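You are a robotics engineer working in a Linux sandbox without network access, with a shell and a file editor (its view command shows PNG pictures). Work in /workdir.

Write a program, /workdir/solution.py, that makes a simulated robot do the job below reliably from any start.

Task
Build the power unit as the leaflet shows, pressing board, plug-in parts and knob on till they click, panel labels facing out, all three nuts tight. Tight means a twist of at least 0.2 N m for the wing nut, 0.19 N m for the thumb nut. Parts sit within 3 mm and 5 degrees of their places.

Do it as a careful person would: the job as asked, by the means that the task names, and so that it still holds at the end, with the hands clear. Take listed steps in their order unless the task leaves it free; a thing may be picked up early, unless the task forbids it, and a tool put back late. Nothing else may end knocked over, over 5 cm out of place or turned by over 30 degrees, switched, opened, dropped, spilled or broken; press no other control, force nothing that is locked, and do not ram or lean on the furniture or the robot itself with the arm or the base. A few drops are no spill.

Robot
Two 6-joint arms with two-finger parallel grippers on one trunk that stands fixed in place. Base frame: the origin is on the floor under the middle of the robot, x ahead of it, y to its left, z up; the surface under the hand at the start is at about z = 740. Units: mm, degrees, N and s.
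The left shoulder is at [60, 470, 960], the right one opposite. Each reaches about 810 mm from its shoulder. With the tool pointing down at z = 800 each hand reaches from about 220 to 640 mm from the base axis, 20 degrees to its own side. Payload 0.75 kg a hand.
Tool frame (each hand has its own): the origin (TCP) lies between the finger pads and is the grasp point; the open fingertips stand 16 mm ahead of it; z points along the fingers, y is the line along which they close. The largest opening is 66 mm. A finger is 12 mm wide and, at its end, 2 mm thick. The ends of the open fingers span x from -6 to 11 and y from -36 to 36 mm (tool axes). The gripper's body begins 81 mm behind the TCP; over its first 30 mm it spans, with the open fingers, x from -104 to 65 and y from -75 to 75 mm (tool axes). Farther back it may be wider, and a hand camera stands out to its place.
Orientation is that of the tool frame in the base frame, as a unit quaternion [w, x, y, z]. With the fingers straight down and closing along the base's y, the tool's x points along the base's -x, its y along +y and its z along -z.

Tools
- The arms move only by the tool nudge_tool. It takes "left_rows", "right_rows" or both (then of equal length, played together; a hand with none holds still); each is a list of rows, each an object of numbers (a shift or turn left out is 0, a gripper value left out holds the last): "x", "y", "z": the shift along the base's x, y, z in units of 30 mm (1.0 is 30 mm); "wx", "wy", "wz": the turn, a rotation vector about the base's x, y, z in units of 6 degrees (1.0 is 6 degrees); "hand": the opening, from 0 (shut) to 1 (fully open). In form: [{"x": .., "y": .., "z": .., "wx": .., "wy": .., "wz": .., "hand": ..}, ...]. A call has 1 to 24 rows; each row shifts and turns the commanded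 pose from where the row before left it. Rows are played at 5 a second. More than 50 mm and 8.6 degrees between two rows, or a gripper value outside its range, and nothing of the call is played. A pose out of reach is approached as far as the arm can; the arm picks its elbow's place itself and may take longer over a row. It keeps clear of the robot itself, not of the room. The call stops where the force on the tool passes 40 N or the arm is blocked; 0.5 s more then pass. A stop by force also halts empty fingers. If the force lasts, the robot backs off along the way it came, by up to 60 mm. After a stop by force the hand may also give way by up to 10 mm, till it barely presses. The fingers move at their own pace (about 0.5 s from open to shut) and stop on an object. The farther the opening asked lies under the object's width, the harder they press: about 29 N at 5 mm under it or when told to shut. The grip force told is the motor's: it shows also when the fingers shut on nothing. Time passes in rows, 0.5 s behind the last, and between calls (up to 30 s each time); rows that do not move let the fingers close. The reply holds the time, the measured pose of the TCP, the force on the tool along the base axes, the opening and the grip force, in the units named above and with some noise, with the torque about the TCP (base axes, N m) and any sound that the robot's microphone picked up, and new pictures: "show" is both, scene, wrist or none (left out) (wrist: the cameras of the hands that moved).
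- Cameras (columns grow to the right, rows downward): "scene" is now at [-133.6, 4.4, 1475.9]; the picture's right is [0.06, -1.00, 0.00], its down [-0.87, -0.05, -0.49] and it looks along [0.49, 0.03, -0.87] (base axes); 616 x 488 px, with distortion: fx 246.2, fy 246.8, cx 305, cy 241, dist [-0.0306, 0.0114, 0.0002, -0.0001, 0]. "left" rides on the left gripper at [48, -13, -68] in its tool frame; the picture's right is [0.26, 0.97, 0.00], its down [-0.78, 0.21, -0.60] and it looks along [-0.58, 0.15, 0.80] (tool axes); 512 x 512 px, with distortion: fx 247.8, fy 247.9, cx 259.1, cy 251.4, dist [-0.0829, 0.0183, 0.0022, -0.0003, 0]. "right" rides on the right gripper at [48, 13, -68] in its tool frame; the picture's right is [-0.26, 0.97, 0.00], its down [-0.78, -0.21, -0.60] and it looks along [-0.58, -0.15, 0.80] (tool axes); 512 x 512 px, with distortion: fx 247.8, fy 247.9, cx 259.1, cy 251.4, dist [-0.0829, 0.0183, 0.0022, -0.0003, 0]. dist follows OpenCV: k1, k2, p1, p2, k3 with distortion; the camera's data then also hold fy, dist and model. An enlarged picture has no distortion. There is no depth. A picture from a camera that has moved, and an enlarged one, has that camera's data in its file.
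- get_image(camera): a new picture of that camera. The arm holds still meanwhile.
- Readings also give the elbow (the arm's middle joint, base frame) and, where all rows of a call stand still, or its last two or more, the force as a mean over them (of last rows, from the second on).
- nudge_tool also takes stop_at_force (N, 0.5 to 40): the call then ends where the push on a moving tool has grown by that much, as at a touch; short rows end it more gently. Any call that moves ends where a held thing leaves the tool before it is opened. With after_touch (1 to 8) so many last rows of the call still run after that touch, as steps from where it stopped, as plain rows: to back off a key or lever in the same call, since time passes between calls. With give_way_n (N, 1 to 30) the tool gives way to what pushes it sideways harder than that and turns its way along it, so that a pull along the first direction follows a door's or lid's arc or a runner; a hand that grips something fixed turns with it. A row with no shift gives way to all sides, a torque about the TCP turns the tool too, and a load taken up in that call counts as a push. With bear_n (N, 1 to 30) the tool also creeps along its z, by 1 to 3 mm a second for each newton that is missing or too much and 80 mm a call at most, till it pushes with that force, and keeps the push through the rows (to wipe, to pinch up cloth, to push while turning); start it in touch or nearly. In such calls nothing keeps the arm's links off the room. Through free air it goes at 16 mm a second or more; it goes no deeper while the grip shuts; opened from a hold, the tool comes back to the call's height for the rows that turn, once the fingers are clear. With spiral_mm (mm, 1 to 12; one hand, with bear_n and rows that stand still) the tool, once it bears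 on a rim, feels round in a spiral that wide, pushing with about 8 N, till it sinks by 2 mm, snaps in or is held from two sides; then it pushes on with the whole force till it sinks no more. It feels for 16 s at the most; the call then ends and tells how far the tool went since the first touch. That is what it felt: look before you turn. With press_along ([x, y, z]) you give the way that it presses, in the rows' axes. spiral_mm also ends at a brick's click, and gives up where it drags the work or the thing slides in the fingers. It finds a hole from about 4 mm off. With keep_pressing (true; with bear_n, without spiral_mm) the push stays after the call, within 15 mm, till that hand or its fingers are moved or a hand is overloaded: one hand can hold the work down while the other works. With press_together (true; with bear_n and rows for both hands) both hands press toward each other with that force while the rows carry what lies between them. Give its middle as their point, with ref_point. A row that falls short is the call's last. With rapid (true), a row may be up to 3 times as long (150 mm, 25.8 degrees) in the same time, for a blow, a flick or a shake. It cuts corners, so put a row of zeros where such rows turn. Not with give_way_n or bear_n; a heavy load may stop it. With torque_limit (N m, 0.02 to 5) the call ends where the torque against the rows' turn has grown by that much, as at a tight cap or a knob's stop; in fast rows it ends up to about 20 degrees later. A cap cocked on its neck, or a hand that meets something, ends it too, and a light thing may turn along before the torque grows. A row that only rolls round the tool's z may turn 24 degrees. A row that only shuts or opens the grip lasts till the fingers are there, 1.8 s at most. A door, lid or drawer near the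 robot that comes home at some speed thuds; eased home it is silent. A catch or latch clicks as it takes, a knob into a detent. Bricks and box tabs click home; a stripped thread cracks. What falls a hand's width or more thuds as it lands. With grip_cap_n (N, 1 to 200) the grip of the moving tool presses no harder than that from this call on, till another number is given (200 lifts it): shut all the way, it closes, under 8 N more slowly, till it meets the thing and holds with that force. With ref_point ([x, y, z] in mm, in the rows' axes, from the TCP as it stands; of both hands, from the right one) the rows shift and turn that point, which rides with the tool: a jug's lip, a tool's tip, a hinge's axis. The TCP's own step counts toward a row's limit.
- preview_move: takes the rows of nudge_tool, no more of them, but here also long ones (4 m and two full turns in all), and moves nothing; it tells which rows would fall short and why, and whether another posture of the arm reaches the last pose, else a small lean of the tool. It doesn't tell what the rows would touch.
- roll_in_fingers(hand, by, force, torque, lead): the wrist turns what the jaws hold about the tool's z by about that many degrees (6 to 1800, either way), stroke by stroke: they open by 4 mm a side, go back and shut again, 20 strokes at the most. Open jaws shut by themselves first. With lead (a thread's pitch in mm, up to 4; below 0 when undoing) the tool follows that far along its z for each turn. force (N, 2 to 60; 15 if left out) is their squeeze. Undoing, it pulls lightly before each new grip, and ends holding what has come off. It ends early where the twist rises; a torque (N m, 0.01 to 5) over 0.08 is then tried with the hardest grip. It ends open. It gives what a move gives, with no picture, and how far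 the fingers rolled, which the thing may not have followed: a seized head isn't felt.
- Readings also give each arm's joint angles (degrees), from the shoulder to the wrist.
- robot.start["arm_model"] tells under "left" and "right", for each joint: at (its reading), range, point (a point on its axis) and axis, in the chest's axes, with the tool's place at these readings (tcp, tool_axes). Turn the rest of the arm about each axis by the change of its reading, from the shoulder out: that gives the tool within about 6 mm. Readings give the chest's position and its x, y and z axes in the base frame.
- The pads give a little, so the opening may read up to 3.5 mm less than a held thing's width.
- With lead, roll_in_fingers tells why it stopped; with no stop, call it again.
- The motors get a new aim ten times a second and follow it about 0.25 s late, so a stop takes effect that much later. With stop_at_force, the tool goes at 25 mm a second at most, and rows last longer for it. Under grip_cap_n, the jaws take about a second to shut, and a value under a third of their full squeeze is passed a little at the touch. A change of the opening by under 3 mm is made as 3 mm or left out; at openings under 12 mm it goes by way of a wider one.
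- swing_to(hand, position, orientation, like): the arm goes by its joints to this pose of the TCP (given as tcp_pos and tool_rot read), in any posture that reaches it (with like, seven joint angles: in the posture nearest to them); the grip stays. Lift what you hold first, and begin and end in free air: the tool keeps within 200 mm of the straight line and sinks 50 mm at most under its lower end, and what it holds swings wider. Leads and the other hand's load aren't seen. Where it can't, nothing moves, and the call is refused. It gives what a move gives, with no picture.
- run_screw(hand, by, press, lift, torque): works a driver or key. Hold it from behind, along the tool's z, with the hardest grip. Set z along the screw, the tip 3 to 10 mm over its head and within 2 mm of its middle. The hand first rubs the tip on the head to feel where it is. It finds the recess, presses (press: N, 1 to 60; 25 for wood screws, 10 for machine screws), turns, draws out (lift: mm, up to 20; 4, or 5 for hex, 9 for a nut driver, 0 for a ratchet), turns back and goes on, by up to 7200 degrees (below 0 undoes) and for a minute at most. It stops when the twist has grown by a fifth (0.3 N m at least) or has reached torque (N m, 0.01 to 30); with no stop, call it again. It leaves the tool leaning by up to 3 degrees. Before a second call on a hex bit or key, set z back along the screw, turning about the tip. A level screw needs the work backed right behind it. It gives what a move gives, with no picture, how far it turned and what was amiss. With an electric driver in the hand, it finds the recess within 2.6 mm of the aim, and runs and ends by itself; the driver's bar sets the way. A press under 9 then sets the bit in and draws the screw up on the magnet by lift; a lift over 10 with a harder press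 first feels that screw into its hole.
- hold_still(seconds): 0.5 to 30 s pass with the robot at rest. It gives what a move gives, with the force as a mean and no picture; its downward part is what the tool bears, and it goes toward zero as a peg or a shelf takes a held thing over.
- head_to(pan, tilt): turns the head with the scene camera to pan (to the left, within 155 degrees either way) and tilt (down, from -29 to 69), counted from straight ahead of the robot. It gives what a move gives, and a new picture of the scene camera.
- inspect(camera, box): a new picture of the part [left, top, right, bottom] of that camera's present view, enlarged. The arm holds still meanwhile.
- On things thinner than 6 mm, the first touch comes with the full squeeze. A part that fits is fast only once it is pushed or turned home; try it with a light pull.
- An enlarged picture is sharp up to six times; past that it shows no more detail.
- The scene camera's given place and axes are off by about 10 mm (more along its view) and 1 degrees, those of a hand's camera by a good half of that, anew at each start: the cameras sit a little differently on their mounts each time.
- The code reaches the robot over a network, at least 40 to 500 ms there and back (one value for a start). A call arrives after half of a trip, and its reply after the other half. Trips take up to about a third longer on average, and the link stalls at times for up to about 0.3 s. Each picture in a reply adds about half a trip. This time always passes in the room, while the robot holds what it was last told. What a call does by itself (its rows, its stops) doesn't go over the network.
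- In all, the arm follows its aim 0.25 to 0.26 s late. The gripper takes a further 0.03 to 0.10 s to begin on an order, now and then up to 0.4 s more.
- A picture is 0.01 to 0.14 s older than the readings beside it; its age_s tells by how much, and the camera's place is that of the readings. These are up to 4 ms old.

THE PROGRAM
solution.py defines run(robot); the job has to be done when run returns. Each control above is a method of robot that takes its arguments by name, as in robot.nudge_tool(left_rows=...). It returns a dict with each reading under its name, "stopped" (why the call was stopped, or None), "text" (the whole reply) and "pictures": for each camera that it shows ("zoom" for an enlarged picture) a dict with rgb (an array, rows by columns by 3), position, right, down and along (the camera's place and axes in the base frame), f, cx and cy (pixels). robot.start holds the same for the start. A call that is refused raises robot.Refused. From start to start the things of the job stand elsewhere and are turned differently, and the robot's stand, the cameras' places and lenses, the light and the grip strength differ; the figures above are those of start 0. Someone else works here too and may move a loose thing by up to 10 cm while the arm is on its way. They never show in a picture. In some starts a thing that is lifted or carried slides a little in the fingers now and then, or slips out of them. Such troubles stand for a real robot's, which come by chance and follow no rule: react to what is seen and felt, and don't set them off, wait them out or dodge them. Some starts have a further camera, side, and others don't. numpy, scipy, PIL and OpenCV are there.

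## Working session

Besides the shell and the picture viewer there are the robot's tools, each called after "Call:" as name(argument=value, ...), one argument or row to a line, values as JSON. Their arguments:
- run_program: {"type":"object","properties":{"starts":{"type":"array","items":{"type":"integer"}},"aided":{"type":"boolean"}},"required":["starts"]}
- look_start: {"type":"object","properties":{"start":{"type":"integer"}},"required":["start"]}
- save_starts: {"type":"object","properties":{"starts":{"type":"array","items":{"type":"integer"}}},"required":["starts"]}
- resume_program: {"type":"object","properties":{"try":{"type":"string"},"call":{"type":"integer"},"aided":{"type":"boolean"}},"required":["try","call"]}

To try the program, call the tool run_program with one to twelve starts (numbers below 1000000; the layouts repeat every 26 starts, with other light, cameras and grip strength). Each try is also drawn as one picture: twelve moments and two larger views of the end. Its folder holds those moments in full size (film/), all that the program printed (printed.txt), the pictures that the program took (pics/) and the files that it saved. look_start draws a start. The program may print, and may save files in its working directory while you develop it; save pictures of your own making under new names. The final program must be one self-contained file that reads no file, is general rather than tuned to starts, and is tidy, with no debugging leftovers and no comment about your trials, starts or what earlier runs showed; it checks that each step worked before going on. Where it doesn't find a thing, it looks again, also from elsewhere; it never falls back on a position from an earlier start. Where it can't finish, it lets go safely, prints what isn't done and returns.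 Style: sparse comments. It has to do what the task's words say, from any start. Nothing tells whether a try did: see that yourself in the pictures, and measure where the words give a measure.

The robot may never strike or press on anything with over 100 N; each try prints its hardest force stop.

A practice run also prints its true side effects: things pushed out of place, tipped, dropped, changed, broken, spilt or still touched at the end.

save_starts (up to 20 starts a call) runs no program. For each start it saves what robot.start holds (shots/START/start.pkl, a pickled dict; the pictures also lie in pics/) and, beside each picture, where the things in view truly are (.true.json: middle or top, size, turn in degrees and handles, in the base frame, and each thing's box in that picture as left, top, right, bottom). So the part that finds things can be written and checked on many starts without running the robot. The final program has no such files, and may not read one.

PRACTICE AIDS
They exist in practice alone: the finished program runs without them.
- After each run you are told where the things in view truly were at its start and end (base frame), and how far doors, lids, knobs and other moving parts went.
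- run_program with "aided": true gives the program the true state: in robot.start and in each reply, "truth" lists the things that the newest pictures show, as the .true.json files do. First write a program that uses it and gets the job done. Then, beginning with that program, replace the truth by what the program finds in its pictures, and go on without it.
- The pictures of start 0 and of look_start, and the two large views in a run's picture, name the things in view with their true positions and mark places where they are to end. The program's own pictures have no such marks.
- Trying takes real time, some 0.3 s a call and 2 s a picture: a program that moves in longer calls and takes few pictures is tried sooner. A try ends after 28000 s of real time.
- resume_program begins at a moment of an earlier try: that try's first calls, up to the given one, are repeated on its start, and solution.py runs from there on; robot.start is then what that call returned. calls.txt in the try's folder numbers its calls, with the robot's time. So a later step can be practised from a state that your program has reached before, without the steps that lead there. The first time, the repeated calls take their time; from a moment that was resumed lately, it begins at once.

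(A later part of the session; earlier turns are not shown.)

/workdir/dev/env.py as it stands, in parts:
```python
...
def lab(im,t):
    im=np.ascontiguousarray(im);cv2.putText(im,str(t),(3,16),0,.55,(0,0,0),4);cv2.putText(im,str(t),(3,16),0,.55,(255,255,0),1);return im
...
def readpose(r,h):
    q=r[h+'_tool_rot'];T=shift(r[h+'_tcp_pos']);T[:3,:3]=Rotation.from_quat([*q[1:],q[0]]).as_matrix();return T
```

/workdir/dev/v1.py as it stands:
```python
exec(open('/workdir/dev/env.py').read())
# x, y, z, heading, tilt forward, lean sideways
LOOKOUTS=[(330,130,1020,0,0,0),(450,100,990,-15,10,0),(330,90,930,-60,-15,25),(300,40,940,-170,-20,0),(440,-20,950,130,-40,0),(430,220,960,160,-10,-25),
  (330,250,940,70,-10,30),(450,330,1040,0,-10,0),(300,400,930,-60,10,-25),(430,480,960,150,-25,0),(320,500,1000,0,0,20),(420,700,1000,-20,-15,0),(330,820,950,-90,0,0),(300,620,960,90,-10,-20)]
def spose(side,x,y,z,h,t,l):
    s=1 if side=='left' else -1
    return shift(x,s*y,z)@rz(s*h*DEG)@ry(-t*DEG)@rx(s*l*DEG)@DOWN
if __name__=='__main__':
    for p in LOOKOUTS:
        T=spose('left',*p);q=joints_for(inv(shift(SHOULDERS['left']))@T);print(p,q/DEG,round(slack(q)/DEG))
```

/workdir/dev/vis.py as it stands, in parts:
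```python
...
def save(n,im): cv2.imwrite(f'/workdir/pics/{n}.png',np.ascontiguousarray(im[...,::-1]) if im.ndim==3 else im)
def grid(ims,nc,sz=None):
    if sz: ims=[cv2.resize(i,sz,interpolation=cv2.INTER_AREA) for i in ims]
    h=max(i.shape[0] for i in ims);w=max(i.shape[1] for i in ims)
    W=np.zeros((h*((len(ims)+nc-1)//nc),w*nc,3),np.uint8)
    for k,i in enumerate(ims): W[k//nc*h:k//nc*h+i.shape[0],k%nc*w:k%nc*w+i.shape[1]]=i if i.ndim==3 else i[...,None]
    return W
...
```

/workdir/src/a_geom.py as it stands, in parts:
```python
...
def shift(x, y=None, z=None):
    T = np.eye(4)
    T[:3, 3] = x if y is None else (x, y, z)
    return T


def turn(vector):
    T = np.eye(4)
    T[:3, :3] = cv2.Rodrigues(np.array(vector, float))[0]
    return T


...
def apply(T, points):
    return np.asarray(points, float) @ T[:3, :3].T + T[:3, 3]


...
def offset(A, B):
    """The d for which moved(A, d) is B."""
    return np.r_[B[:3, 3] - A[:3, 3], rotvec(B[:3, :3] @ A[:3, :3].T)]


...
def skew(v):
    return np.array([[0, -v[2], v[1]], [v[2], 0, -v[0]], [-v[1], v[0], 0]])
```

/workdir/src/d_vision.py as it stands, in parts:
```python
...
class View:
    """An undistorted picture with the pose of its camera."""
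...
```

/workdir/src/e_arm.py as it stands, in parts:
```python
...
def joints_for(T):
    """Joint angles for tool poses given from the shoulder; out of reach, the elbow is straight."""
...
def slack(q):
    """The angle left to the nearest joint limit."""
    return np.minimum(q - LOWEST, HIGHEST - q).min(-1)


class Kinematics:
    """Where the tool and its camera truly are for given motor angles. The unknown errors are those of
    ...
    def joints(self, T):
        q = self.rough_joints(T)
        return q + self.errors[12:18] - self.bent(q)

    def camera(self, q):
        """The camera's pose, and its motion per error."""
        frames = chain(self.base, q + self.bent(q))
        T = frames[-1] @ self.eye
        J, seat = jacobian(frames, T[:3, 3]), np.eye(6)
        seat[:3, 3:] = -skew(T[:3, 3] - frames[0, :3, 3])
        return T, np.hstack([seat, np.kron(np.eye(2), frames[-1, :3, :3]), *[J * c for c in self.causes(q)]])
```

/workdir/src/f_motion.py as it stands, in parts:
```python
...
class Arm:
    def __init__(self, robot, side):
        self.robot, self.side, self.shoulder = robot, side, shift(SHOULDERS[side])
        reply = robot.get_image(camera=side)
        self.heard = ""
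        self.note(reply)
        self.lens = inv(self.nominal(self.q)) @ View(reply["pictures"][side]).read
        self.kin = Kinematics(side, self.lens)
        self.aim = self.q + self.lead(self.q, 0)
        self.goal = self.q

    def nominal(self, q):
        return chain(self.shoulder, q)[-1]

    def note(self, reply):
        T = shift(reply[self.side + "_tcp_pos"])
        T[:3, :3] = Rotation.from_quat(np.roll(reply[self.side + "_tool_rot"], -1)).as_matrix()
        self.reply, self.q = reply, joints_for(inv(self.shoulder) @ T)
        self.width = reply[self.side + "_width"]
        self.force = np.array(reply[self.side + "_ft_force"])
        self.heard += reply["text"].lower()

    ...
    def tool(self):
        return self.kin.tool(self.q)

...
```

Call:
run_program(
  starts=[18,5,12,20,4,9,24,1],
  aided=true,
)

```text
start 18: the program crashed; ended at 0 s after 1 calls; force stops 0; side effects: none; picture: runs/015_start18/film.png
truly, at the start (base frame, mm): unit chassis middle [485.0, 267.0, 781.0], turned -83.0 degrees; white transformer seat middle [249.0, 358.0, 747.0], turned 154.0 degrees; ring transformer middle [286.0, 263.0, 755.0], turned -88.0 degrees; clamp disc middle [205.0, -28.0, 744.0], turned 129.0 degrees; case fan middle [617.0, -126.0, 765.0], turned 140.0 degrees; white front panel middle [490.0, 555.0, 775.0], turned -90.0 degrees; black rear panel middle [530.0, 555.0, 775.0], turned -90.0 degrees; unit lid middle [332.0, 626.0, 753.0], turned 112.0 degrees; main board middle [491.0, 15.0, 752.0], turned -84.0 degrees; blue capacitor middle [303.0, 119.0, 752.0], turned -13.0 degrees; blue capacitor middle [371.0, 19.0, 752.0], turned -64.0 degrees; yellow choke middle [543.0, -244.0, 751.0], turned -172.0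 degrees; red relay middle [304.0, -66.0, 751.0], turned -142.0 degrees; black heat sink middle [600.0, 26.0, 756.0], turned -86.0 degrees; white fuse middle [276.0, 25.0, 755.0], turned -90.0 degrees; white fuse middle [312.0, 25.0, 755.0], turned -90.0 degrees
truly, at the end (base frame, mm): unit chassis middle [485.0, 267.0, 781.0], turned -83.0 degrees; white transformer seat middle [249.0, 358.0, 747.0], turned 154.0 degrees; ring transformer middle [286.0, 263.0, 755.0], turned -88.0 degrees; clamp disc middle [205.0, -28.0, 744.0], turned 129.0 degrees; case fan middle [617.0, -126.0, 765.0], turned 140.0 degrees; white front panel middle [490.0, 555.0, 775.0], turned -90.0 degrees; black rear panel middle [530.0, 555.0, 775.0], turned -90.0 degrees; unit lid middle [332.0, 626.0, 753.0], turned 112.0 degrees; main board middle [491.0, 15.0, 752.0], turned -84.0 degrees; blue capacitor middle [303.0, 119.0, 752.0], turned -13.0 degrees; blue capacitor middle [371.0, 19.0, 752.0], turned -64.0 degrees; yellow choke middle [543.0, -244.0, 751.0], turned -172.0 degrees; red relay middle [304.0, -66.0, 751.0], turned -142.0 degrees; black heat sink middle [600.0, 26.0, 756.0], turned -86.0 degrees; white fuse middle [276.0, 25.0, 755.0], turned -90.0 degrees; white fuse middle [312.0, 25.0, 755.0], turned -90.0 degrees
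Traceback (most recent call last):
  File "solution.py", line 3, in run
    A={s:Arm(robot,s) for s in SHOULDERS};log=[]
         ~~~^^^^^^^^^
  File "/workdir/src/f_motion.py", line 21, in __init__
    self.note(reply)
    ~~~~~~~~~^^^^^^^
  File "/workdir/src/f_motion.py", line 31, in note
    T = shift(reply[self.side + "_tcp_pos"])
              ~~~~~^^^^^^^^^^^^^^^^^^^^^^^^
KeyError: 'left_tcp_pos'

start 5: the program crashed; ended at 0 s after 1 calls; force stops 0; side effects: none; picture: runs/015_start5/film.png
truly, at the start (base frame, mm): unit chassis middle [592.0, 146.0, 781.0], turned 99.0 degrees; white transformer seat middle [365.0, 280.0, 747.0], turned -98.0 degrees; ring transformer middle [417.0, 108.0, 755.0], turned -58.0 degrees; clamp disc middle [508.0, -133.0, 744.0], turned 85.0 degrees; case fan middle [383.0, -162.0, 765.0], turned -42.0 degrees; white front panel middle [590.0, 455.0, 775.0], turned -90.0 degrees; black rear panel middle [630.0, 455.0, 775.0], turned -90.0 degrees; unit lid middle [440.0, 475.0, 753.0], turned 88.0 degrees; main board middle [631.0, -112.0, 752.0], turned -83.0 degrees; blue capacitor middle [390.0, -280.0, 752.0], turned 151.0 degrees; yellow choke middle [473.0, -41.0, 751.0], turned -140.0 degrees; red relay middle [362.0, 28.0, 751.0], turned -75.0 degrees; black heat sink middle [691.0, -235.0, 756.0], turned -164.0 degrees; white fuse middle [376.0, -75.0, 755.0], turned -90.0 degrees; white fuse middle [412.0, -75.0, 755.0], turned -90.0 degrees; wing nut middle [453.0, -195.0, 747.0], turned -12.0 degrees
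truly, at the end (base frame, mm): unit chassis middle [592.0, 146.0, 781.0], turned 99.0 degrees; white transformer seat middle [365.0, 280.0, 747.0], turned -98.0 degrees; ring transformer middle [417.0, 108.0, 755.0], turned -58.0 degrees; clamp disc middle [508.0, -133.0, 744.0], turned 85.0 degrees; case fan middle [383.0, -162.0, 765.0], turned -42.0 degrees; white front panel middle [590.0, 455.0, 775.0], turned -90.0 degrees; black rear panel middle [630.0, 455.0, 775.0], turned -90.0 degrees; unit lid middle [440.0, 475.0, 753.0], turned 88.0 degrees; main board middle [631.0, -112.0, 752.0], turned -83.0 degrees; blue capacitor middle [390.0, -280.0, 752.0], turned 151.0 degrees; yellow choke middle [473.0, -41.0, 751.0], turned -140.0 degrees; red relay middle [362.0, 28.0, 751.0], turned -75.0 degrees; black heat sink middle [691.0, -235.0, 756.0], turned -164.0 degrees; white fuse middle [376.0, -75.0, 755.0], turned -90.0 degrees; white fuse middle [412.0, -75.0, 755.0], turned -90.0 degrees; wing nut middle [453.0, -195.0, 747.0], turned -12.0 degrees
Traceback (most recent call last):
  File "solution.py", line 3, in run
    A={s:Arm(robot,s) for s in SHOULDERS};log=[]
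         ~~~^^^^^^^^^
  File "/workdir/src/f_motion.py", line 21, in __init__
    self.note(reply)
    ~~~~~~~~~^^^^^^^
  File "/workdir/src/f_motion.py", line 31, in note
    T = shift(reply[self.side + "_tcp_pos"])
              ~~~~~^^^^^^^^^^^^^^^^^^^^^^^^
KeyError: 'left_tcp_pos'

start 12: the program crashed; ended at 0 s after 1 calls; force stops 0; side effects: none; picture: runs/015_start12/film.png
truly, at the start (base frame, mm): unit chassis middle [469.0, 244.0, 781.0], turned -178.0 degrees; white transformer seat middle [265.0, 328.0, 747.0], turned -109.0 degrees; ring transformer middle [268.0, 228.0, 755.0], turned 41.0 degrees; clamp disc middle [251.0, 143.0, 744.0], turned -89.0 degrees; case fan middle [296.0, -119.0, 765.0], turned -66.0 degrees; white front panel middle [490.0, 505.0, 775.0], turned -90.0 degrees; black rear panel middle [530.0, 505.0, 775.0], turned -90.0 degrees; unit lid middle [363.0, 556.0, 753.0], turned -92.0 degrees; main board middle [509.0, -22.0, 752.0], turned -89.0 degrees; blue capacitor middle [389.0, -99.0, 752.0], turned 177.0 degrees; blue capacitor middle [612.0, -233.0, 752.0], turned 154.0 degrees; yellow choke middle [525.0, -261.0, 751.0], turned 102.0 degrees; red relay middle [640.0, -137.0, 751.0], turned 148.0 degrees; black heat sink middle [515.0, -186.0, 756.0], turned 112.0 degrees; white fuse middle [276.0, -25.0, 755.0], turned -90.0 degrees; white fuse middle [312.0, -25.0, 755.0], turned -90.0 degrees
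truly, at the end (base frame, mm): unit chassis middle [469.0, 244.0, 781.0], turned -178.0 degrees; white transformer seat middle [265.0, 328.0, 747.0], turned -109.0 degrees; ring transformer middle [268.0, 228.0, 755.0], turned 41.0 degrees; clamp disc middle [251.0, 143.0, 744.0], turned -89.0 degrees; case fan middle [296.0, -119.0, 765.0], turned -66.0 degrees; white front panel middle [490.0, 505.0, 775.0], turned -90.0 degrees; black rear panel middle [530.0, 505.0, 775.0], turned -90.0 degrees; unit lid middle [363.0, 556.0, 753.0], turned -92.0 degrees; main board middle [509.0, -22.0, 752.0], turned -89.0 degrees; blue capacitor middle [389.0, -99.0, 752.0], turned 177.0 degrees; blue capacitor middle [612.0, -233.0, 752.0], turned 154.0 degrees; yellow choke middle [525.0, -261.0, 751.0], turned 102.0 degrees; red relay middle [640.0, -137.0, 751.0], turned 148.0 degrees; black heat sink middle [515.0, -186.0, 756.0], turned 112.0 degrees; white fuse middle [276.0, -25.0, 755.0], turned -90.0 degrees; white fuse middle [312.0, -25.0, 755.0], turned -90.0 degrees
Traceback (most recent call last):
  File "solution.py", line 3, in run
    A={s:Arm(robot,s) for s in SHOULDERS};log=[]
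         ~~~^^^^^^^^^
  File "/workdir/src/f_motion.py", line 21, in __init__
    self.note(reply)
    ~~~~~~~~~^^^^^^^
  File "/workdir/src/f_motion.py", line 31, in note
    T = shift(reply[self.side + "_tcp_pos"])
              ~~~~~^^^^^^^^^^^^^^^^^^^^^^^^
KeyError: 'left_tcp_pos'

start 20: the program crashed; ended at 0 s after 1 calls; force stops 0; side effects: none; picture: runs/015_start20/film.png
truly, at the start (base frame, mm): unit chassis middle [502.0, 48.0, 781.0], turned -75.0 degrees; white transformer seat middle [314.0, 243.0, 747.0], turned 58.0 degrees; ring transformer middle [305.0, 50.0, 755.0], turned -101.0 degrees; clamp disc middle [245.0, -65.0, 744.0], turned 123.0 degrees; case fan middle [300.0, -333.0, 765.0], turned -174.0 degrees; white front panel middle [490.0, 355.0, 775.0], turned -90.0 degrees; black rear panel middle [530.0, 355.0, 775.0], turned -90.0 degrees; unit lid middle [345.0, 461.0, 753.0], turned 85.0 degrees; main board middle [562.0, -198.0, 752.0], turned -88.0 degrees; blue capacitor middle [424.0, -246.0, 752.0], turned -2.0 degrees; blue capacitor middle [396.0, -315.0, 752.0], turned 135.0 degrees; yellow choke middle [580.0, -433.0, 751.0], turned 78.0 degrees; red relay middle [694.0, -323.0, 751.0], turned 175.0 degrees; black heat sink middle [366.0, -159.0, 756.0], turned 98.0 degrees; white fuse middle [276.0, -175.0, 755.0], turned -90.0 degrees; white fuse middle [312.0, -175.0, 755.0], turned -90.0 degrees
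truly, at the end (base frame, mm): unit chassis middle [502.0, 48.0, 781.0], turned -75.0 degrees; white transformer seat middle [314.0, 243.0, 747.0], turned 58.0 degrees; ring transformer middle [305.0, 50.0, 755.0], turned -101.0 degrees; clamp disc middle [245.0, -65.0, 744.0], turned 123.0 degrees; case fan middle [300.0, -333.0, 765.0], turned -174.0 degrees; white front panel middle [490.0, 355.0, 775.0], turned -90.0 degrees; black rear panel middle [530.0, 355.0, 775.0], turned -90.0 degrees; unit lid middle [345.0, 461.0, 753.0], turned 85.0 degrees; main board middle [562.0, -198.0, 752.0], turned -88.0 degrees; blue capacitor middle [424.0, -246.0, 752.0], turned -2.0 degrees; blue capacitor middle [396.0, -315.0, 752.0], turned 135.0 degrees; yellow choke middle [580.0, -433.0, 751.0], turned 78.0 degrees; red relay middle [694.0, -323.0, 751.0], turned 175.0 degrees; black heat sink middle [366.0, -159.0, 756.0], turned 98.0 degrees; white fuse middle [276.0, -175.0, 755.0], turned -90.0 degrees; white fuse middle [312.0, -175.0, 755.0], turned -90.0 degrees
Traceback (most recent call last):
  File "solution.py", line 3, in run
    A={s:Arm(robot,s) for s in SHOULDERS};log=[]
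         ~~~^^^^^^^^^
  File "/workdir/src/f_motion.py", line 21, in __init__
    self.note(reply)
    ~~~~~~~~~^^^^^^^
  File "/workdir/src/f_motion.py", line 31, in note
    T = shift(reply[self.side + "_tcp_pos"])
              ~~~~~^^^^^^^^^^^^^^^^^^^^^^^^
KeyError: 'left_tcp_pos'

start 4: the program crashed; ended at 0 s after 1 calls; force stops 0; side effects: none; picture: runs/015_start4/film.png
truly, at the start (base frame, mm): unit chassis middle [448.0, 114.0, 781.0], turned -85.0 degrees; white transformer seat middle [255.0, 197.0, 747.0], turned -101.0 degrees; ring transformer middle [250.0, 118.0, 755.0], turned -170.0 degrees; clamp disc middle [254.0, 32.0, 744.0], turned -88.0 degrees; case fan middle [635.0, -223.0, 765.0], turned -84.0 degrees; white front panel middle [490.0, 405.0, 775.0], turned -90.0 degrees; black rear panel middle [530.0, 405.0, 775.0], turned -90.0 degrees; unit lid middle [346.0, 415.0, 753.0], turned -86.0 degrees; main board middle [510.0, -132.0, 752.0], turned -93.0 degrees; blue capacitor middle [622.0, -13.0, 752.0], turned 37.0 degrees; blue capacitor middle [614.0, -154.0, 752.0], turned -103.0 degrees; yellow choke middle [536.0, -285.0, 751.0], turned 26.0 degrees; red relay middle [406.0, -305.0, 751.0], turned -7.0 degrees; black heat sink middle [275.0, -249.0, 756.0], turned 76.0 degrees; white fuse middle [276.0, -125.0, 755.0], turned -90.0 degrees; white fuse middle [312.0, -125.0, 755.0], turned -90.0 degrees
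truly, at the end (base frame, mm): unit chassis middle [448.0, 114.0, 781.0], turned -85.0 degrees; white transformer seat middle [255.0, 197.0, 747.0], turned -101.0 degrees; ring transformer middle [250.0, 118.0, 755.0], turned -170.0 degrees; clamp disc middle [254.0, 32.0, 744.0], turned -88.0 degrees; case fan middle [635.0, -223.0, 765.0], turned -84.0 degrees; white front panel middle [490.0, 405.0, 775.0], turned -90.0 degrees; black rear panel middle [530.0, 405.0, 775.0], turned -90.0 degrees; unit lid middle [346.0, 415.0, 753.0], turned -86.0 degrees; main board middle [510.0, -132.0, 752.0], turned -93.0 degrees; blue capacitor middle [622.0, -13.0, 752.0], turned 37.0 degrees; blue capacitor middle [614.0, -154.0, 752.0], turned -103.0 degrees; yellow choke middle [536.0, -285.0, 751.0], turned 26.0 degrees; red relay middle [406.0, -305.0, 751.0], turned -7.0 degrees; black heat sink middle [275.0, -249.0, 756.0], turned 76.0 degrees; white fuse middle [276.0, -125.0, 755.0], turned -90.0 degrees; white fuse middle [312.0, -125.0, 755.0], turned -90.0 degrees
Traceback (most recent call last):
  File "solution.py", line 3, in run
    A={s:Arm(robot,s) for s in SHOULDERS};log=[]
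         ~~~^^^^^^^^^
  File "/workdir/src/f_motion.py", line 21, in __init__
    self.note(reply)
    ~~~~~~~~~^^^^^^^
  File "/workdir/src/f_motion.py", line 31, in note
    T = shift(reply[self.side + "_tcp_pos"])
              ~~~~~^^^^^^^^^^^^^^^^^^^^^^^^
KeyError: 'left_tcp_pos'

start 9: the program crashed; ended at 0 s after 1 calls; force stops 0; side effects: none; picture: runs/015_start9/film.png
truly, at the start (base frame, mm): unit chassis middle [496.0, 50.0, 781.0], turned -90.0 degrees; white transformer seat middle [318.0, 218.0, 747.0], turned 15.0 degrees; ring transformer middle [335.0, 76.0, 755.0], turned -90.0 degrees; clamp disc middle [354.0, 1.0, 744.0], turned -142.0 degrees; case fan middle [591.0, -356.0, 765.0], turned 67.0 degrees; white front panel middle [540.0, 355.0, 775.0], turned -90.0 degrees; black rear panel middle [580.0, 355.0, 775.0], turned -90.0 degrees; unit lid middle [377.0, 469.0, 753.0], turned 99.0 degrees; main board middle [587.0, -203.0, 752.0], turned -92.0 degrees; blue capacitor middle [501.0, -333.0, 752.0], turned 150.0 degrees; blue capacitor middle [463.0, -403.0, 752.0], turned -163.0 degrees; yellow choke middle [655.0, -58.0, 751.0], turned -50.0 degrees; red relay middle [291.0, -238.0, 751.0], turned -99.0 degrees; black heat sink middle [750.0, -315.0, 756.0], turned 137.0 degrees; white fuse middle [326.0, -175.0, 755.0], turned -90.0 degrees; white fuse middle [362.0, -175.0, 755.0], turned -90.0 degrees
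truly, at the end (base frame, mm): unit chassis middle [496.0, 50.0, 781.0], turned -90.0 degrees; white transformer seat middle [318.0, 218.0, 747.0], turned 15.0 degrees; ring transformer middle [335.0, 76.0, 755.0], turned -90.0 degrees; clamp disc middle [354.0, 1.0, 744.0], turned -142.0 degrees; case fan middle [591.0, -356.0, 765.0], turned 67.0 degrees; white front panel middle [540.0, 355.0, 775.0], turned -90.0 degrees; black rear panel middle [580.0, 355.0, 775.0], turned -90.0 degrees; unit lid middle [377.0, 469.0, 753.0], turned 99.0 degrees; main board middle [587.0, -203.0, 752.0], turned -92.0 degrees; blue capacitor middle [501.0, -333.0, 752.0], turned 150.0 degrees; blue capacitor middle [463.0, -403.0, 752.0], turned -163.0 degrees; yellow choke middle [655.0, -58.0, 751.0], turned -50.0 degrees; red relay middle [291.0, -238.0, 751.0], turned -99.0 degrees; black heat sink middle [750.0, -315.0, 756.0], turned 137.0 degrees; white fuse middle [326.0, -175.0, 755.0], turned -90.0 degrees; white fuse middle [362.0, -175.0, 755.0], turned -90.0 degrees
Traceback (most recent call last):
  File "solution.py", line 3, in run
    A={s:Arm(robot,s) for s in SHOULDERS};log=[]
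         ~~~^^^^^^^^^
  File "/workdir/src/f_motion.py", line 21, in __init__
    self.note(reply)
    ~~~~~~~~~^^^^^^^
  File "/workdir/src/f_motion.py", line 31, in note
    T = shift(reply[self.side + "_tcp_pos"])
              ~~~~~^^^^^^^^^^^^^^^^^^^^^^^^
KeyError: 'left_tcp_pos'

start 24: the program crashed; ended at 0 s after 1 calls; force stops 0; side effects: none; picture: runs/015_start24/film.png
truly, at the start (base frame, mm): unit chassis middle [481.0, 72.0, 781.0], turned 8.0 degrees; white transformer seat middle [386.0, 234.0, 747.0], turned -90.0 degrees; ring transformer middle [276.0, 81.0, 755.0], turned -19.0 degrees; clamp disc middle [474.0, 233.0, 744.0], turned -111.0 degrees; case fan middle [406.0, -215.0, 765.0], turned 96.0 degrees; white front panel middle [490.0, 405.0, 775.0], turned -90.0 degrees; black rear panel middle [530.0, 405.0, 775.0], turned -90.0 degrees; unit lid middle [323.0, 425.0, 753.0], turned -79.0 degrees; main board middle [515.0, -133.0, 752.0], turned -92.0 degrees; blue capacitor middle [538.0, -389.0, 752.0], turned -106.0 degrees; blue capacitor middle [283.0, -368.0, 752.0], turned 91.0 degrees; yellow choke middle [443.0, -398.0, 751.0], turned 74.0 degrees; red relay middle [365.0, -280.0, 751.0], turned 96.0 degrees; black heat sink middle [577.0, -270.0, 756.0], turned -39.0 degrees; white fuse middle [276.0, -125.0, 755.0], turned -90.0 degrees; white fuse middle [312.0, -125.0, 755.0], turned -90.0 degrees
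truly, at the end (base frame, mm): unit chassis middle [481.0, 72.0, 781.0], turned 8.0 degrees; white transformer seat middle [386.0, 234.0, 747.0], turned -90.0 degrees; ring transformer middle [276.0, 81.0, 755.0], turned -19.0 degrees; clamp disc middle [474.0, 233.0, 744.0], turned -111.0 degrees; case fan middle [406.0, -215.0, 765.0], turned 96.0 degrees; white front panel middle [490.0, 405.0, 775.0], turned -90.0 degrees; black rear panel middle [530.0, 405.0, 775.0], turned -90.0 degrees; unit lid middle [323.0, 425.0, 753.0], turned -79.0 degrees; main board middle [515.0, -133.0, 752.0], turned -92.0 degrees; blue capacitor middle [538.0, -389.0, 752.0], turned -106.0 degrees; blue capacitor middle [283.0, -368.0, 752.0], turned 91.0 degrees; yellow choke middle [443.0, -398.0, 751.0], turned 74.0 degrees; red relay middle [365.0, -280.0, 751.0], turned 96.0 degrees; black heat sink middle [577.0, -270.0, 756.0], turned -39.0 degrees; white fuse middle [276.0, -125.0, 755.0], turned -90.0 degrees; white fuse middle [312.0, -125.0, 755.0], turned -90.0 degrees
Traceback (most recent call last):
  File "solution.py", line 3, in run
    A={s:Arm(robot,s) for s in SHOULDERS};log=[]
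         ~~~^^^^^^^^^
  File "/workdir/src/f_motion.py", line 21, in __init__
    self.note(reply)
    ~~~~~~~~~^^^^^^^
  File "/workdir/src/f_motion.py", line 31, in note
    T = shift(reply[self.side + "_tcp_pos"])
              ~~~~~^^^^^^^^^^^^^^^^^^^^^^^^
KeyError: 'left_tcp_pos'

start 1: the program crashed; ended at 1 s after 1 calls; force stops 0; side effects: none; picture: runs/015_start1/film.png
truly, at the start (base frame, mm): unit chassis middle [435.0, 113.0, 781.0], turned -93.0 degrees; white transformer seat middle [272.0, 227.0, 747.0], turned 21.0 degrees; ring transformer middle [590.0, 285.0, 755.0], turned 113.0 degrees; clamp disc middle [261.0, -9.0, 744.0], turned 97.0 degrees; case fan middle [512.0, -414.0, 765.0], turned -19.0 degrees; white front panel middle [490.0, 405.0, 775.0], turned -90.0 degrees; black rear panel middle [530.0, 405.0, 775.0], turned -90.0 degrees; unit lid middle [333.0, 426.0, 753.0], turned -91.0 degrees; main board middle [528.0, -149.0, 752.0], turned 31.0 degrees; blue capacitor middle [590.0, 140.0, 752.0], turned 117.0 degrees; blue capacitor middle [257.0, 132.0, 752.0], turned 141.0 degrees; yellow choke middle [239.0, -233.0, 751.0], turned -81.0 degrees; red relay middle [336.0, -290.0, 751.0], turned -131.0 degrees; black heat sink middle [271.0, -359.0, 756.0], turned -137.0 degrees; white fuse middle [276.0, -125.0, 755.0], turned -90.0 degrees; white fuse middle [312.0, -125.0, 755.0], turned -90.0 degrees
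truly, at the end (base frame, mm): unit chassis middle [435.0, 113.0, 781.0], turned -93.0 degrees; white transformer seat middle [272.0, 227.0, 747.0], turned 21.0 degrees; ring transformer middle [590.0, 285.0, 755.0], turned 113.0 degrees; clamp disc middle [261.0, -9.0, 744.0], turned 97.0 degrees; case fan middle [512.0, -414.0, 765.0], turned -19.0 degrees; white front panel middle [490.0, 405.0, 775.0], turned -90.0 degrees; black rear panel middle [530.0, 405.0, 775.0], turned -90.0 degrees; unit lid middle [333.0, 426.0, 753.0], turned -91.0 degrees; main board middle [528.0, -149.0, 752.0], turned 31.0 degrees; blue capacitor middle [590.0, 140.0, 752.0], turned 117.0 degrees; blue capacitor middle [257.0, 132.0, 752.0], turned 141.0 degrees; yellow choke middle [239.0, -233.0, 751.0], turned -81.0 degrees; red relay middle [336.0, -290.0, 751.0], turned -131.0 degrees; black heat sink middle [271.0, -359.0, 756.0], turned -137.0 degrees; white fuse middle [276.0, -125.0, 755.0], turned -90.0 degrees; white fuse middle [312.0, -125.0, 755.0], turned -90.0 degrees
Traceback (most recent call last):
  File "solution.py", line 3, in run
    A={s:Arm(robot,s) for s in SHOULDERS};log=[]
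         ~~~^^^^^^^^^
  File "/workdir/src/f_motion.py", line 21, in __init__
    self.note(reply)
    ~~~~~~~~~^^^^^^^
  File "/workdir/src/f_motion.py", line 31, in note
    T = shift(reply[self.side + "_tcp_pos"])
              ~~~~~^^^^^^^^^^^^^^^^^^^^^^^^
KeyError: 'left_tcp_pos'
```

```bash
cd /workdir && python3 - <<'EOF'
s=open('src/f_motion.py').read()
s=s.replace('''        reply = robot.get_image(camera=side)
        self.heard = ""
        self.note(reply)
        self.lens = inv(self.nominal(self.q)) @ View(reply["pictures"][side]).read
''','''        self.heard = ""
        self.note(robot.hold_still(seconds=0.5))
        self.lens = inv(self.nominal(self.q)) @ View(robot.get_image(camera=side)["pictures"][side]).read
''')
open('src/f_motion.py','w').write(s)
EOF
sed -i 's/(440,-20,950,130,-40,0)/(440,-20,950,160,-35,-15)/' dev/v1.py; python3 dev/v1.py | sed -n 5p
```

```text
(440, -20, 950, 160, -35, -15) [-62.71  48.27  43.1   35.78  75.5  127.4 ] 19
```

Call:
run_program(
  starts=[18],
  aided=true,
)

```text
start 18: the program ran to its end; ended at 107 s after 60 calls; force stops 0; side effects: none; picture: runs/016_start18/film.png
truly, at the start (base frame, mm): unit chassis middle [485.0, 267.0, 781.0], turned -83.0 degrees; white transformer seat middle [249.0, 358.0, 747.0], turned 154.0 degrees; ring transformer middle [286.0, 263.0, 755.0], turned -88.0 degrees; clamp disc middle [205.0, -28.0, 744.0], turned 129.0 degrees; case fan middle [617.0, -126.0, 765.0], turned 140.0 degrees; white front panel middle [490.0, 555.0, 775.0], turned -90.0 degrees; black rear panel middle [530.0, 555.0, 775.0], turned -90.0 degrees; unit lid middle [332.0, 626.0, 753.0], turned 112.0 degrees; main board middle [491.0, 15.0, 752.0], turned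 -84.0 degrees; blue capacitor middle [303.0, 119.0, 752.0], turned -13.0 degrees; blue capacitor middle [371.0, 19.0, 752.0], turned -64.0 degrees; yellow choke middle [543.0, -244.0, 751.0], turned -172.0 degrees; red relay middle [304.0, -66.0, 751.0], turned -142.0 degrees; black heat sink middle [600.0, 26.0, 756.0], turned -86.0 degrees; white fuse middle [276.0, 25.0, 755.0], turned -90.0 degrees; white fuse middle [312.0, 25.0, 755.0], turned -90.0 degrees
truly, at the end (base frame, mm): unit chassis middle [485.0, 267.0, 781.0], turned -83.0 degrees; white transformer seat middle [249.0, 358.0, 747.0], turned 154.0 degrees; ring transformer middle [286.0, 263.0, 755.0], turned -88.0 degrees; clamp disc middle [205.0, -28.0, 744.0], turned 129.0 degrees; case fan middle [617.0, -126.0, 765.0], turned 140.0 degrees; white front panel middle [490.0, 555.0, 775.0], turned -90.0 degrees; black rear panel middle [530.0, 555.0, 775.0], turned -90.0 degrees; unit lid middle [332.0, 626.0, 753.0], turned 112.0 degrees; main board middle [491.0, 15.0, 752.0], turned -84.0 degrees; blue capacitor middle [303.0, 119.0, 752.0], turned -13.0 degrees; blue capacitor middle [371.0, 19.0, 752.0], turned -64.0 degrees; yellow choke middle [543.0, -244.0, 751.0], turned -172.0 degrees; red relay middle [304.0, -66.0, 751.0], turned -142.0 degrees; black heat sink middle [600.0, 26.0, 756.0], turned -86.0 degrees; white fuse middle [276.0, 25.0, 755.0], turned -90.0 degrees; white fuse middle [312.0, 25.0, 755.0], turned -90.0 degrees
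```

```bash
cd /workdir; cat > dev/v2.py <<'EOF'
exec(open('/workdir/dev/env.py').read())
L=pickle.load(open(sys.argv[1]+'/log.pkl','rb'))
for l in L: print(l['side'],l['t'],l['width'],l['err']*[1,1,1,57.3,57.3,57.3],(l['q']-l['qr'])/DEG)
save('c1',grid([lab(cv2.imdecode(l['jpg'],1),i) for i,l in enumerate(L)],7,(280,280)))
EOF
python3 dev/v2.py runs/016_start18
```

```text
right 7.0 66.0 [-0.7  -0.5  -0.3  -0.11  0.23 -0.11] [ 0.01  0.04 -0.05 -0.05 -0.08  0.1 ]
right 9.0 66.0 [ 1.4   0.1  -2.3  -0.06  0.04  0.1 ] [ 0.03  0.03 -0.04 -0.09 -0.06  0.09]
right 11.8 40.0 [-1.1   3.   -0.1   0.34  0.25  0.16] [ 0.01 -0.09  0.29 -0.18 -0.11 -0.09]
right 15.9 66.0 [ 0.1  -2.3   0.5   0.25  0.09  0.02] [-0.04 -0.03  0.02  0.1  -0.08 -0.07]
right 18.0 15.2 [-2.2  -0.3  -1.4  -0.    0.02 -0.07] [-0.03  0.14 -0.29  0.06  0.21 -0.09]
right 20.5 66.0 [ 1.3  -0.9   1.    0.47 -0.24  0.06] [0.   0.   0.   0.18 0.1  0.08]
right 29.7 66.0 [ 1.8   1.1  -1.8   0.1   0.02  0.34] [ 0.03 -0.04  0.04 -0.07 -0.05  0.04]
right 32.7 40.0 [ 0.4  -1.4   1.1  -0.14  0.1  -0.33] [-0.01 -0.   -0.1  -0.01  0.03  0.03]
right 35.9 66.0 [ 0.3   0.7   1.3  -0.13  0.38  0.28] [-0.11  0.03  0.04  0.1   0.04  0.  ]
right 43.5 15.2 [-2.4   1.   -1.9  -0.22  0.78  0.05] [ 0.01 -0.02 -0.03 -0.16  0.12  0.17]
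right 49.0 66.0 [ 0.8   0.3  -0.6   0.55  0.85  0.2 ] [-0.03 -0.05  0.05 -0.04 -0.03 -0.03]
left 52.1 66.0 [-1.2   3.4   1.6   0.69  0.34 -0.23] [-0.06  0.06 -0.09  0.13 -0.02 -0.11]
left 54.0 66.0 [ 0.8   1.8  -3.5  -0.09  0.18  0.45] [-0.01 -0.01  0.07 -0.   -0.19 -0.04]
left 56.7 40.0 [-0.6  -3.    1.5  -0.31  0.33 -0.5 ] [-0.03 -0.06  0.11 -0.04 -0.03 -0.03]
left 60.9 66.0 [-0.6  -0.5   1.4  -0.35  0.08  0.54] [ 0.04 -0.08  0.16 -0.08 -0.17  0.19]
left 63.0 15.2 [-0.8   2.5  -2.6   0.68  0.18 -0.06] [ 0.02  0.1  -0.26 -0.09  0.14  0.06]
left 65.7 66.0 [ 0.   -2.8   0.9  -0.7  -0.31 -0.11] [ 0.17 -0.03 -0.04 -0.28  0.11  0.26]
left 74.7 66.0 [ 2.1   0.6  -0.3  -0.06 -0.32  0.01] [-0.1   0.07 -0.08  0.07  0.01 -0.08]
left 77.8 39.8 [-0.3   0.1  -0.4   0.25 -0.02  0.21] [ 0.01 -0.07  0.    0.04 -0.04  0.05]
left 80.9 66.0 [ 1.2   0.4   1.4   0.3  -0.19 -0.46] [ 0.13 -0.03  0.05 -0.15  0.05  0.24]
left 88.5 14.7 [-2.1  -0.2  -1.6   0.27  0.19  0.14] [-0.09  0.03 -0.07  0.27 -0.01 -0.37]
left 94.0 66.0 [ 1.3  -0.6   1.   -0.55 -0.23 -0.04] [-0.16  0.03 -0.01  0.04  0.01 -0.09]
left 96.3 66.0 [-2.4   0.3  -0.8   0.33  0.23  0.09] [-0.04 -0.02  0.03 -0.03 -0.07 -0.01]
left 99.5 39.8 [ 2.    1.4   0.8  -0.16 -0.32 -0.16] [ 0.02 -0.07  0.1  -0.05 -0.08  0.13]
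left 106.3 66.0 [ 0.4   0.4   0.8   0.35 -0.17  0.12] [-0.04 -0.06  0.05  0.01 -0.05 -0.06]
```

View /workdir/pics/c1.png

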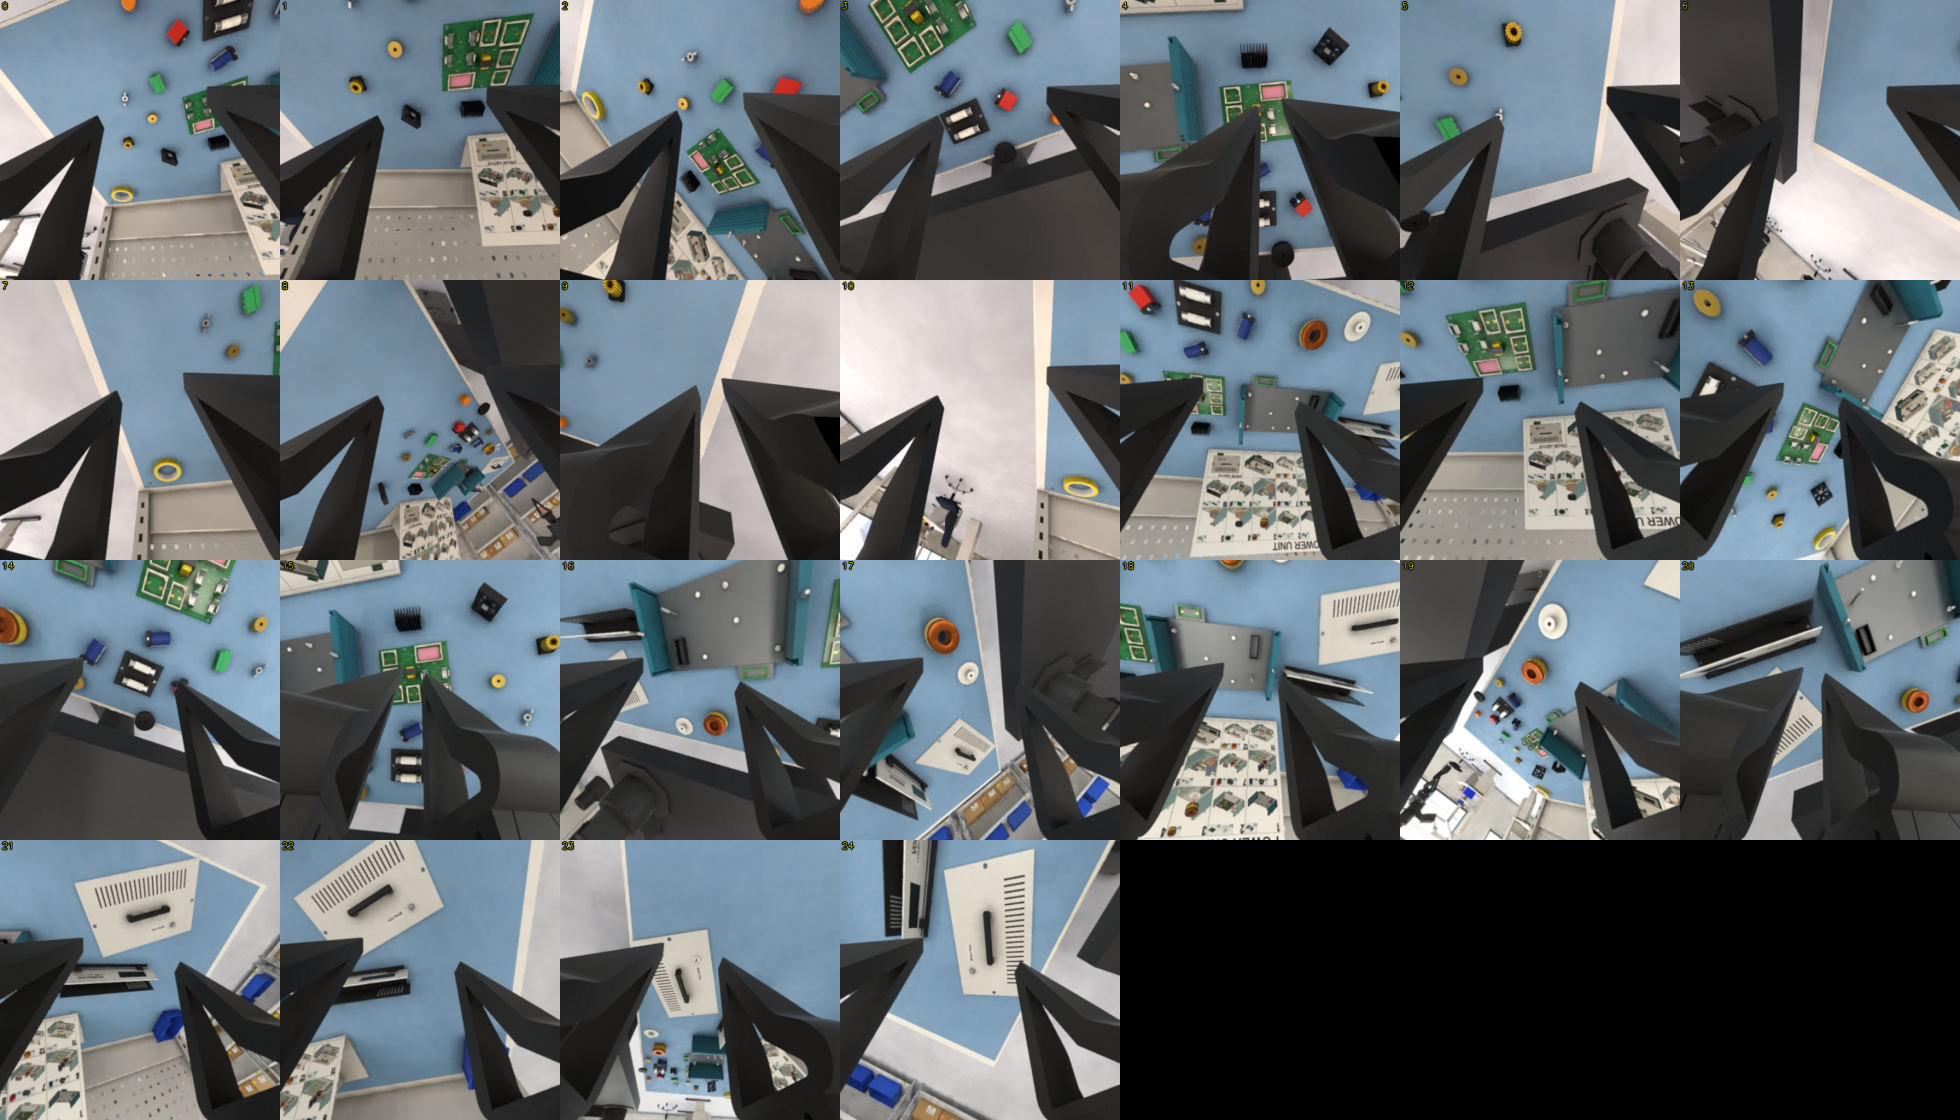

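```bash
cd /workdir; cat > dev/v3.py <<'EOF'
exec(open('/workdir/dev/env.py').read())
log=pickle.load(open('runs/010_start18/log.pkl','rb'));S=shift(SHOULDERS['left']);E=[];F=[]
NOM=shift(47.52,-12.33,-68.22)@turn((-.54383,-.41802,1.26411))
for tag,h,r,pics,_ in log:
    if h!='left': continue
    P=View(pics[0]).read@inv(NOM);j=np.array(r['left_joint angles'])[[0,1,3,4,5,6]]*DEG*[-1,1,1,-1,1,-1]
    E.append(offset(P,readpose(r,h)));F.append(j-joints_for(inv(S)@P))
print(np.std(E,0)*[1,1,1,57.3,57.3,57.3],np.mean(E,0)*[1,1,1,57.3,57.3,57.3]);print(np.std(F,0)/DEG,np.mean(F,0)/DEG)
for s in (0,5,12,20):
    r=pickle.load(open(f'shots/{s}/start.pkl','rb'));print(offset(NOM,inv(readpose(r,'left'))@View(r['pictures']['left']).read)*[1,1,1,57.3,57.3,57.3])
EOF
python3 dev/v3.py
cat > dev/v4.py <<'EOF'
exec(open('/workdir/dev/env.py').read())
NOM={'left':shift(47.52,-12.33,-68.22)@turn((-.54383,-.41802,1.26411)),'right':shift(48.38,12.69,-67.25)@turn((-.4474,-.58219,1.7591))}
rng=np.random.default_rng(0)
X,Y=np.mgrid[200:781:30,-480:831:30];cells=np.c_[X.ravel(),Y.ravel(),np.full(X.size,745)]
cells=cells[~((cells[:,0]>690)&(cells[:,1]>50))]
dens=np.exp(-.5*(((cells[:,0]-520)/130)**2+((cells[:,1]+20)/170)**2))+.3*np.exp(-.5*(((cells[:,0]-420)/100)**2+((cells[:,1]-450)/130)**2))
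body=np.array([(x,y,z) for x in(-110,65) for y in(-82,82) for z in(-75,-135)]+[(0,36,16),(0,-36,16)])
cover=np.zeros(len(cells));out={}
for side,n in (('right',11),('left',14)):
    K=Kinematics(side,NOM[side]);C=[];sg=1 if side=='left' else -1
    while len(C)<3000:
        T=shift(rng.uniform(250,520),rng.uniform(-50,750) if sg>0 else rng.uniform(-480,80),rng.uniform(900,1090))@turn(np.r_[rng.normal(0,.35,2),0])@rz(rng.uniform(-3.2,3.2))@DOWN
        q=np.round(K.joints(T)/DEG/5)*5*DEG;T=K.tool(q);b=apply(T,body)
        if slack(q)<12*DEG or q[2]<45*DEG or q[4]<30*DEG or abs(q[3])>65*DEG or b[:,2].min()<880 or (b[:,0]-.25*(b[:,2]-740)).max()>530 or b[:,0].min()<190 or norm(b[:,:2]-SHOULDERS[side][:2],axis=1).min()<200: continue
        P,D=K.camera(q);p=apply(inv(P),cells);uv=p[:,:2]/np.maximum(p[:,2:],1)*248+256
        vis=(p[:,2]>50)&(uv>15).all(1)&(uv<497).all(1)&((uv[:,1]<170)|(abs(uv[:,0]-250)<60)&(uv[:,1]<400))
        d=cells-P[:3,3];dist=norm(d,axis=1);res=dist/248/np.sqrt(-d[:,2]/dist)
        w=dens*vis*np.clip(2.2-res,0,1);u=d/dist[:,None];H=np.zeros((6,6))
        Pj=np.eye(3)-u[:,:,None]*u[:,None];A=np.concatenate([Pj/dist[:,None,None],np.cross(np.eye(3)[None],u[:,None]).transpose(0,2,1)],2)
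        H=np.einsum('n,nij,nik->jk',w,A,A)/(.3*DEG)**2
        if w.sum()<8: H*=.1
        H=np.linalg.inv(np.linalg.inv(H+1e-9*np.eye(6))+np.diag([.1]*3+[(.06*DEG)**2]*3));D=D*K.SPREAD
        C.append((q,D.T@H@D,vis*np.clip(2.7-res,0,1)*(-d[:,2]/dist>.6)))
    W=[]
    while len(W)<300:
        T=shift(rng.uniform(250,650),rng.uniform(-100,600) if sg>0 else rng.uniform(-450,100),770)@turn(np.r_[rng.normal(0,.4,2)*(rng.random()<.5),0])@rz(rng.uniform(-3.2,3.2))@DOWN
        q=K.joints(T)
        if slack(q)>0:
            P,D=K.camera(q);D=(D[:3]-skew(T[:3,3]-P[:3,3])@D[3:])*K.SPREAD;W.append(D.T@D)
    W=np.mean(W,0);mine=np.where(cells[:,1]*sg>-30,1,.3)*((cells[:,1]<100)|(sg>0))
    Hs=np.array([c[1] for c in C]);Cv=np.array([c[2] for c in C]);sel=[]
    for it in range(3*n):
        if len(sel)==n: sel.pop(0)
        sd=np.sqrt(np.einsum('nij,ji->n',np.linalg.inv(np.eye(36)+Hs[sel].sum(0)+Hs),W))
        cov=(np.exp(-.9*(cover+Cv[sel].sum(0)+Cv))*mine).sum(1)/mine.sum()
        k=np.argmin(sd+6*cov);sel.append(k)
    cover+=Cv[sel].sum(0);print(side,sd[k],cov[k])
    Q=[C[k][0] for k in sel];Ts=[K.tool(q) for q in Q]+[shift(320,sg*160,1050)@DOWN]
    Dm=np.array([[max(norm(a[:3,3]-b[:3,3])/40,norm(offset(a,b)[3:])/DEG/7.4,abs((K.joints(a)-K.joints(b))@[1,0,0,0,0,-1])/DEG/7.4) for a in Ts] for b in Ts]);best=None
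    for r in range(200):
        o=[n]+list(rng.permutation(n));L=lambda o:Dm[o[:-1],o[1:]].sum();imp=True
        while imp:
            imp=False
            for i in range(1,n):
                for j in range(i+2,n+2):
                    o2=o[:i]+o[i:j][::-1]+o[j:]
                    if L(o2)<L(o)-1e-9: o=o2;imp=True
        if best is None or L(o)<L(best): best=o
    print('rows',L(best))
    for k in best[1:]: print(Ts[k][:3,3].round(),Ts[k][:3,2],end=';')
    print();print([tuple(int(round(x)) for x in Q[k]/DEG) for k in best[1:]])
print(np.percentile(cover,[0,2,10,50]),cells[np.argsort(cover)[:6]])
EOF
python3 dev/v4.py
```

```text
[0.16 0.17 0.16 0.05 0.05 0.05] [ 0.01  0.02  0.05  0.   -0.03  0.  ]
[0.03 0.05 0.07 0.06 0.06 0.06] [-0.   -0.02  0.02  0.02 -0.02  0.05]
[-0.3  -0.07  0.09  0.14  0.04  0.01]
[ 0.21  0.29  0.22  0.11 -0.1  -0.02]
[-0.02 -0.08  0.06  0.04  0.02  0.1 ]
[ 0.29  0.2   0.02  0.05 -0.12  0.02]
right 1.222438197010348 0.07629951670025363
rows 83.64419340612237
[ 410. -268.  979.] [-0.31  0.05 -0.95];[ 284.  -94. 1037.] [ 0.02  0.31 -0.95];[ 327. -163.  903.] [-0.13  0.51 -0.85];[ 471. -450.  955.] [ 0.39  0.55 -0.74];[ 383. -218. 1035.] [-0.01 -0.36 -0.93];[467. -57. 904.] [ 0.46 -0.19 -0.87];[ 462. -119.  941.] [ 0.63  0.11 -0.77];[ 519. -259. 1027.] [ 0.42 -0.03 -0.91];[ 524. -368. 1032.] [ 0.48 -0.35 -0.8 ];[ 385. -285.  931.] [ 0.41 -0.3  -0.86];[501. -91. 978.] [ 0.53 -0.1  -0.84];
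[(25, 20, 80, 10, 95, 40), (55, 5, 90, 10, 70, 135), (35, 10, 115, 40, 50, 115), (-15, 5, 115, 50, 55, 65), (45, 20, 70, -15, 105, -90), (55, 45, 55, -30, 75, -75), (50, 20, 95, -40, 40, -90), (30, 15, 80, -15, 65, -155), (25, 10, 90, -35, 65, -150), (45, 5, 115, -35, 60, -160), (50, 35, 60, -30, 70, -150)]
left 1.1180464493904283 0.061469169928497144
rows 106.23005889843475
[ 268.  172. 1003.] [-0.05  0.07 -1.  ];[381. 301. 995.] [-0.35  0.07 -0.94];[522. 236. 959.] [ 0.37 -0.05 -0.93];[376.  57. 900.] [ 0.16  0.39 -0.91];[ 511.  618. 1006.] [ 0.35  0.05 -0.94];[ 422.  679. 1083.] [ 0.37  0.21 -0.91];[454. 313. 943.] [ 0.32 -0.64 -0.7 ];[381. 491. 901.] [-0.45 -0.26 -0.85];[ 409.  581. 1021.] [-0.35 -0.01 -0.94];[372. 613. 959.] [ 0.06  0.45 -0.89];[481. 589. 974.] [-0.01  0.41 -0.91];[475. 364. 938.] [ 0.47  0.4  -0.79];[382. 222. 934.] [ 0.63 -0.07 -0.77];[456.  49. 923.] [ 0.4   0.16 -0.9 ];
[(-55, 5, 95, 0, 85, -65), (-25, 15, 85, -5, 100, -15), (-30, 20, 85, 10, 55, -35), (-60, 50, 45, 20, 100, -120), (20, 10, 90, -5, 60, -145), (30, -5, 95, 0, 65, -140), (-5, 5, 120, -60, 45, -100), (10, 20, 100, -10, 90, 5), (15, 15, 80, 5, 105, 25), (10, -5, 120, 30, 60, 85), (5, 15, 90, 25, 75, 115), (-30, 10, 110, 45, 55, 130), (-50, 0, 125, 50, 35, 60), (-55, 45, 50, 25, 80, 90)]
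[0.   1.5  2.15 3.63] [[ 770   30  745]
 [ 200  150  745]
 [ 200  810  745]
 [ 740 -480  745]
 [ 770 -480  745]
 [ 770    0  745]]
```

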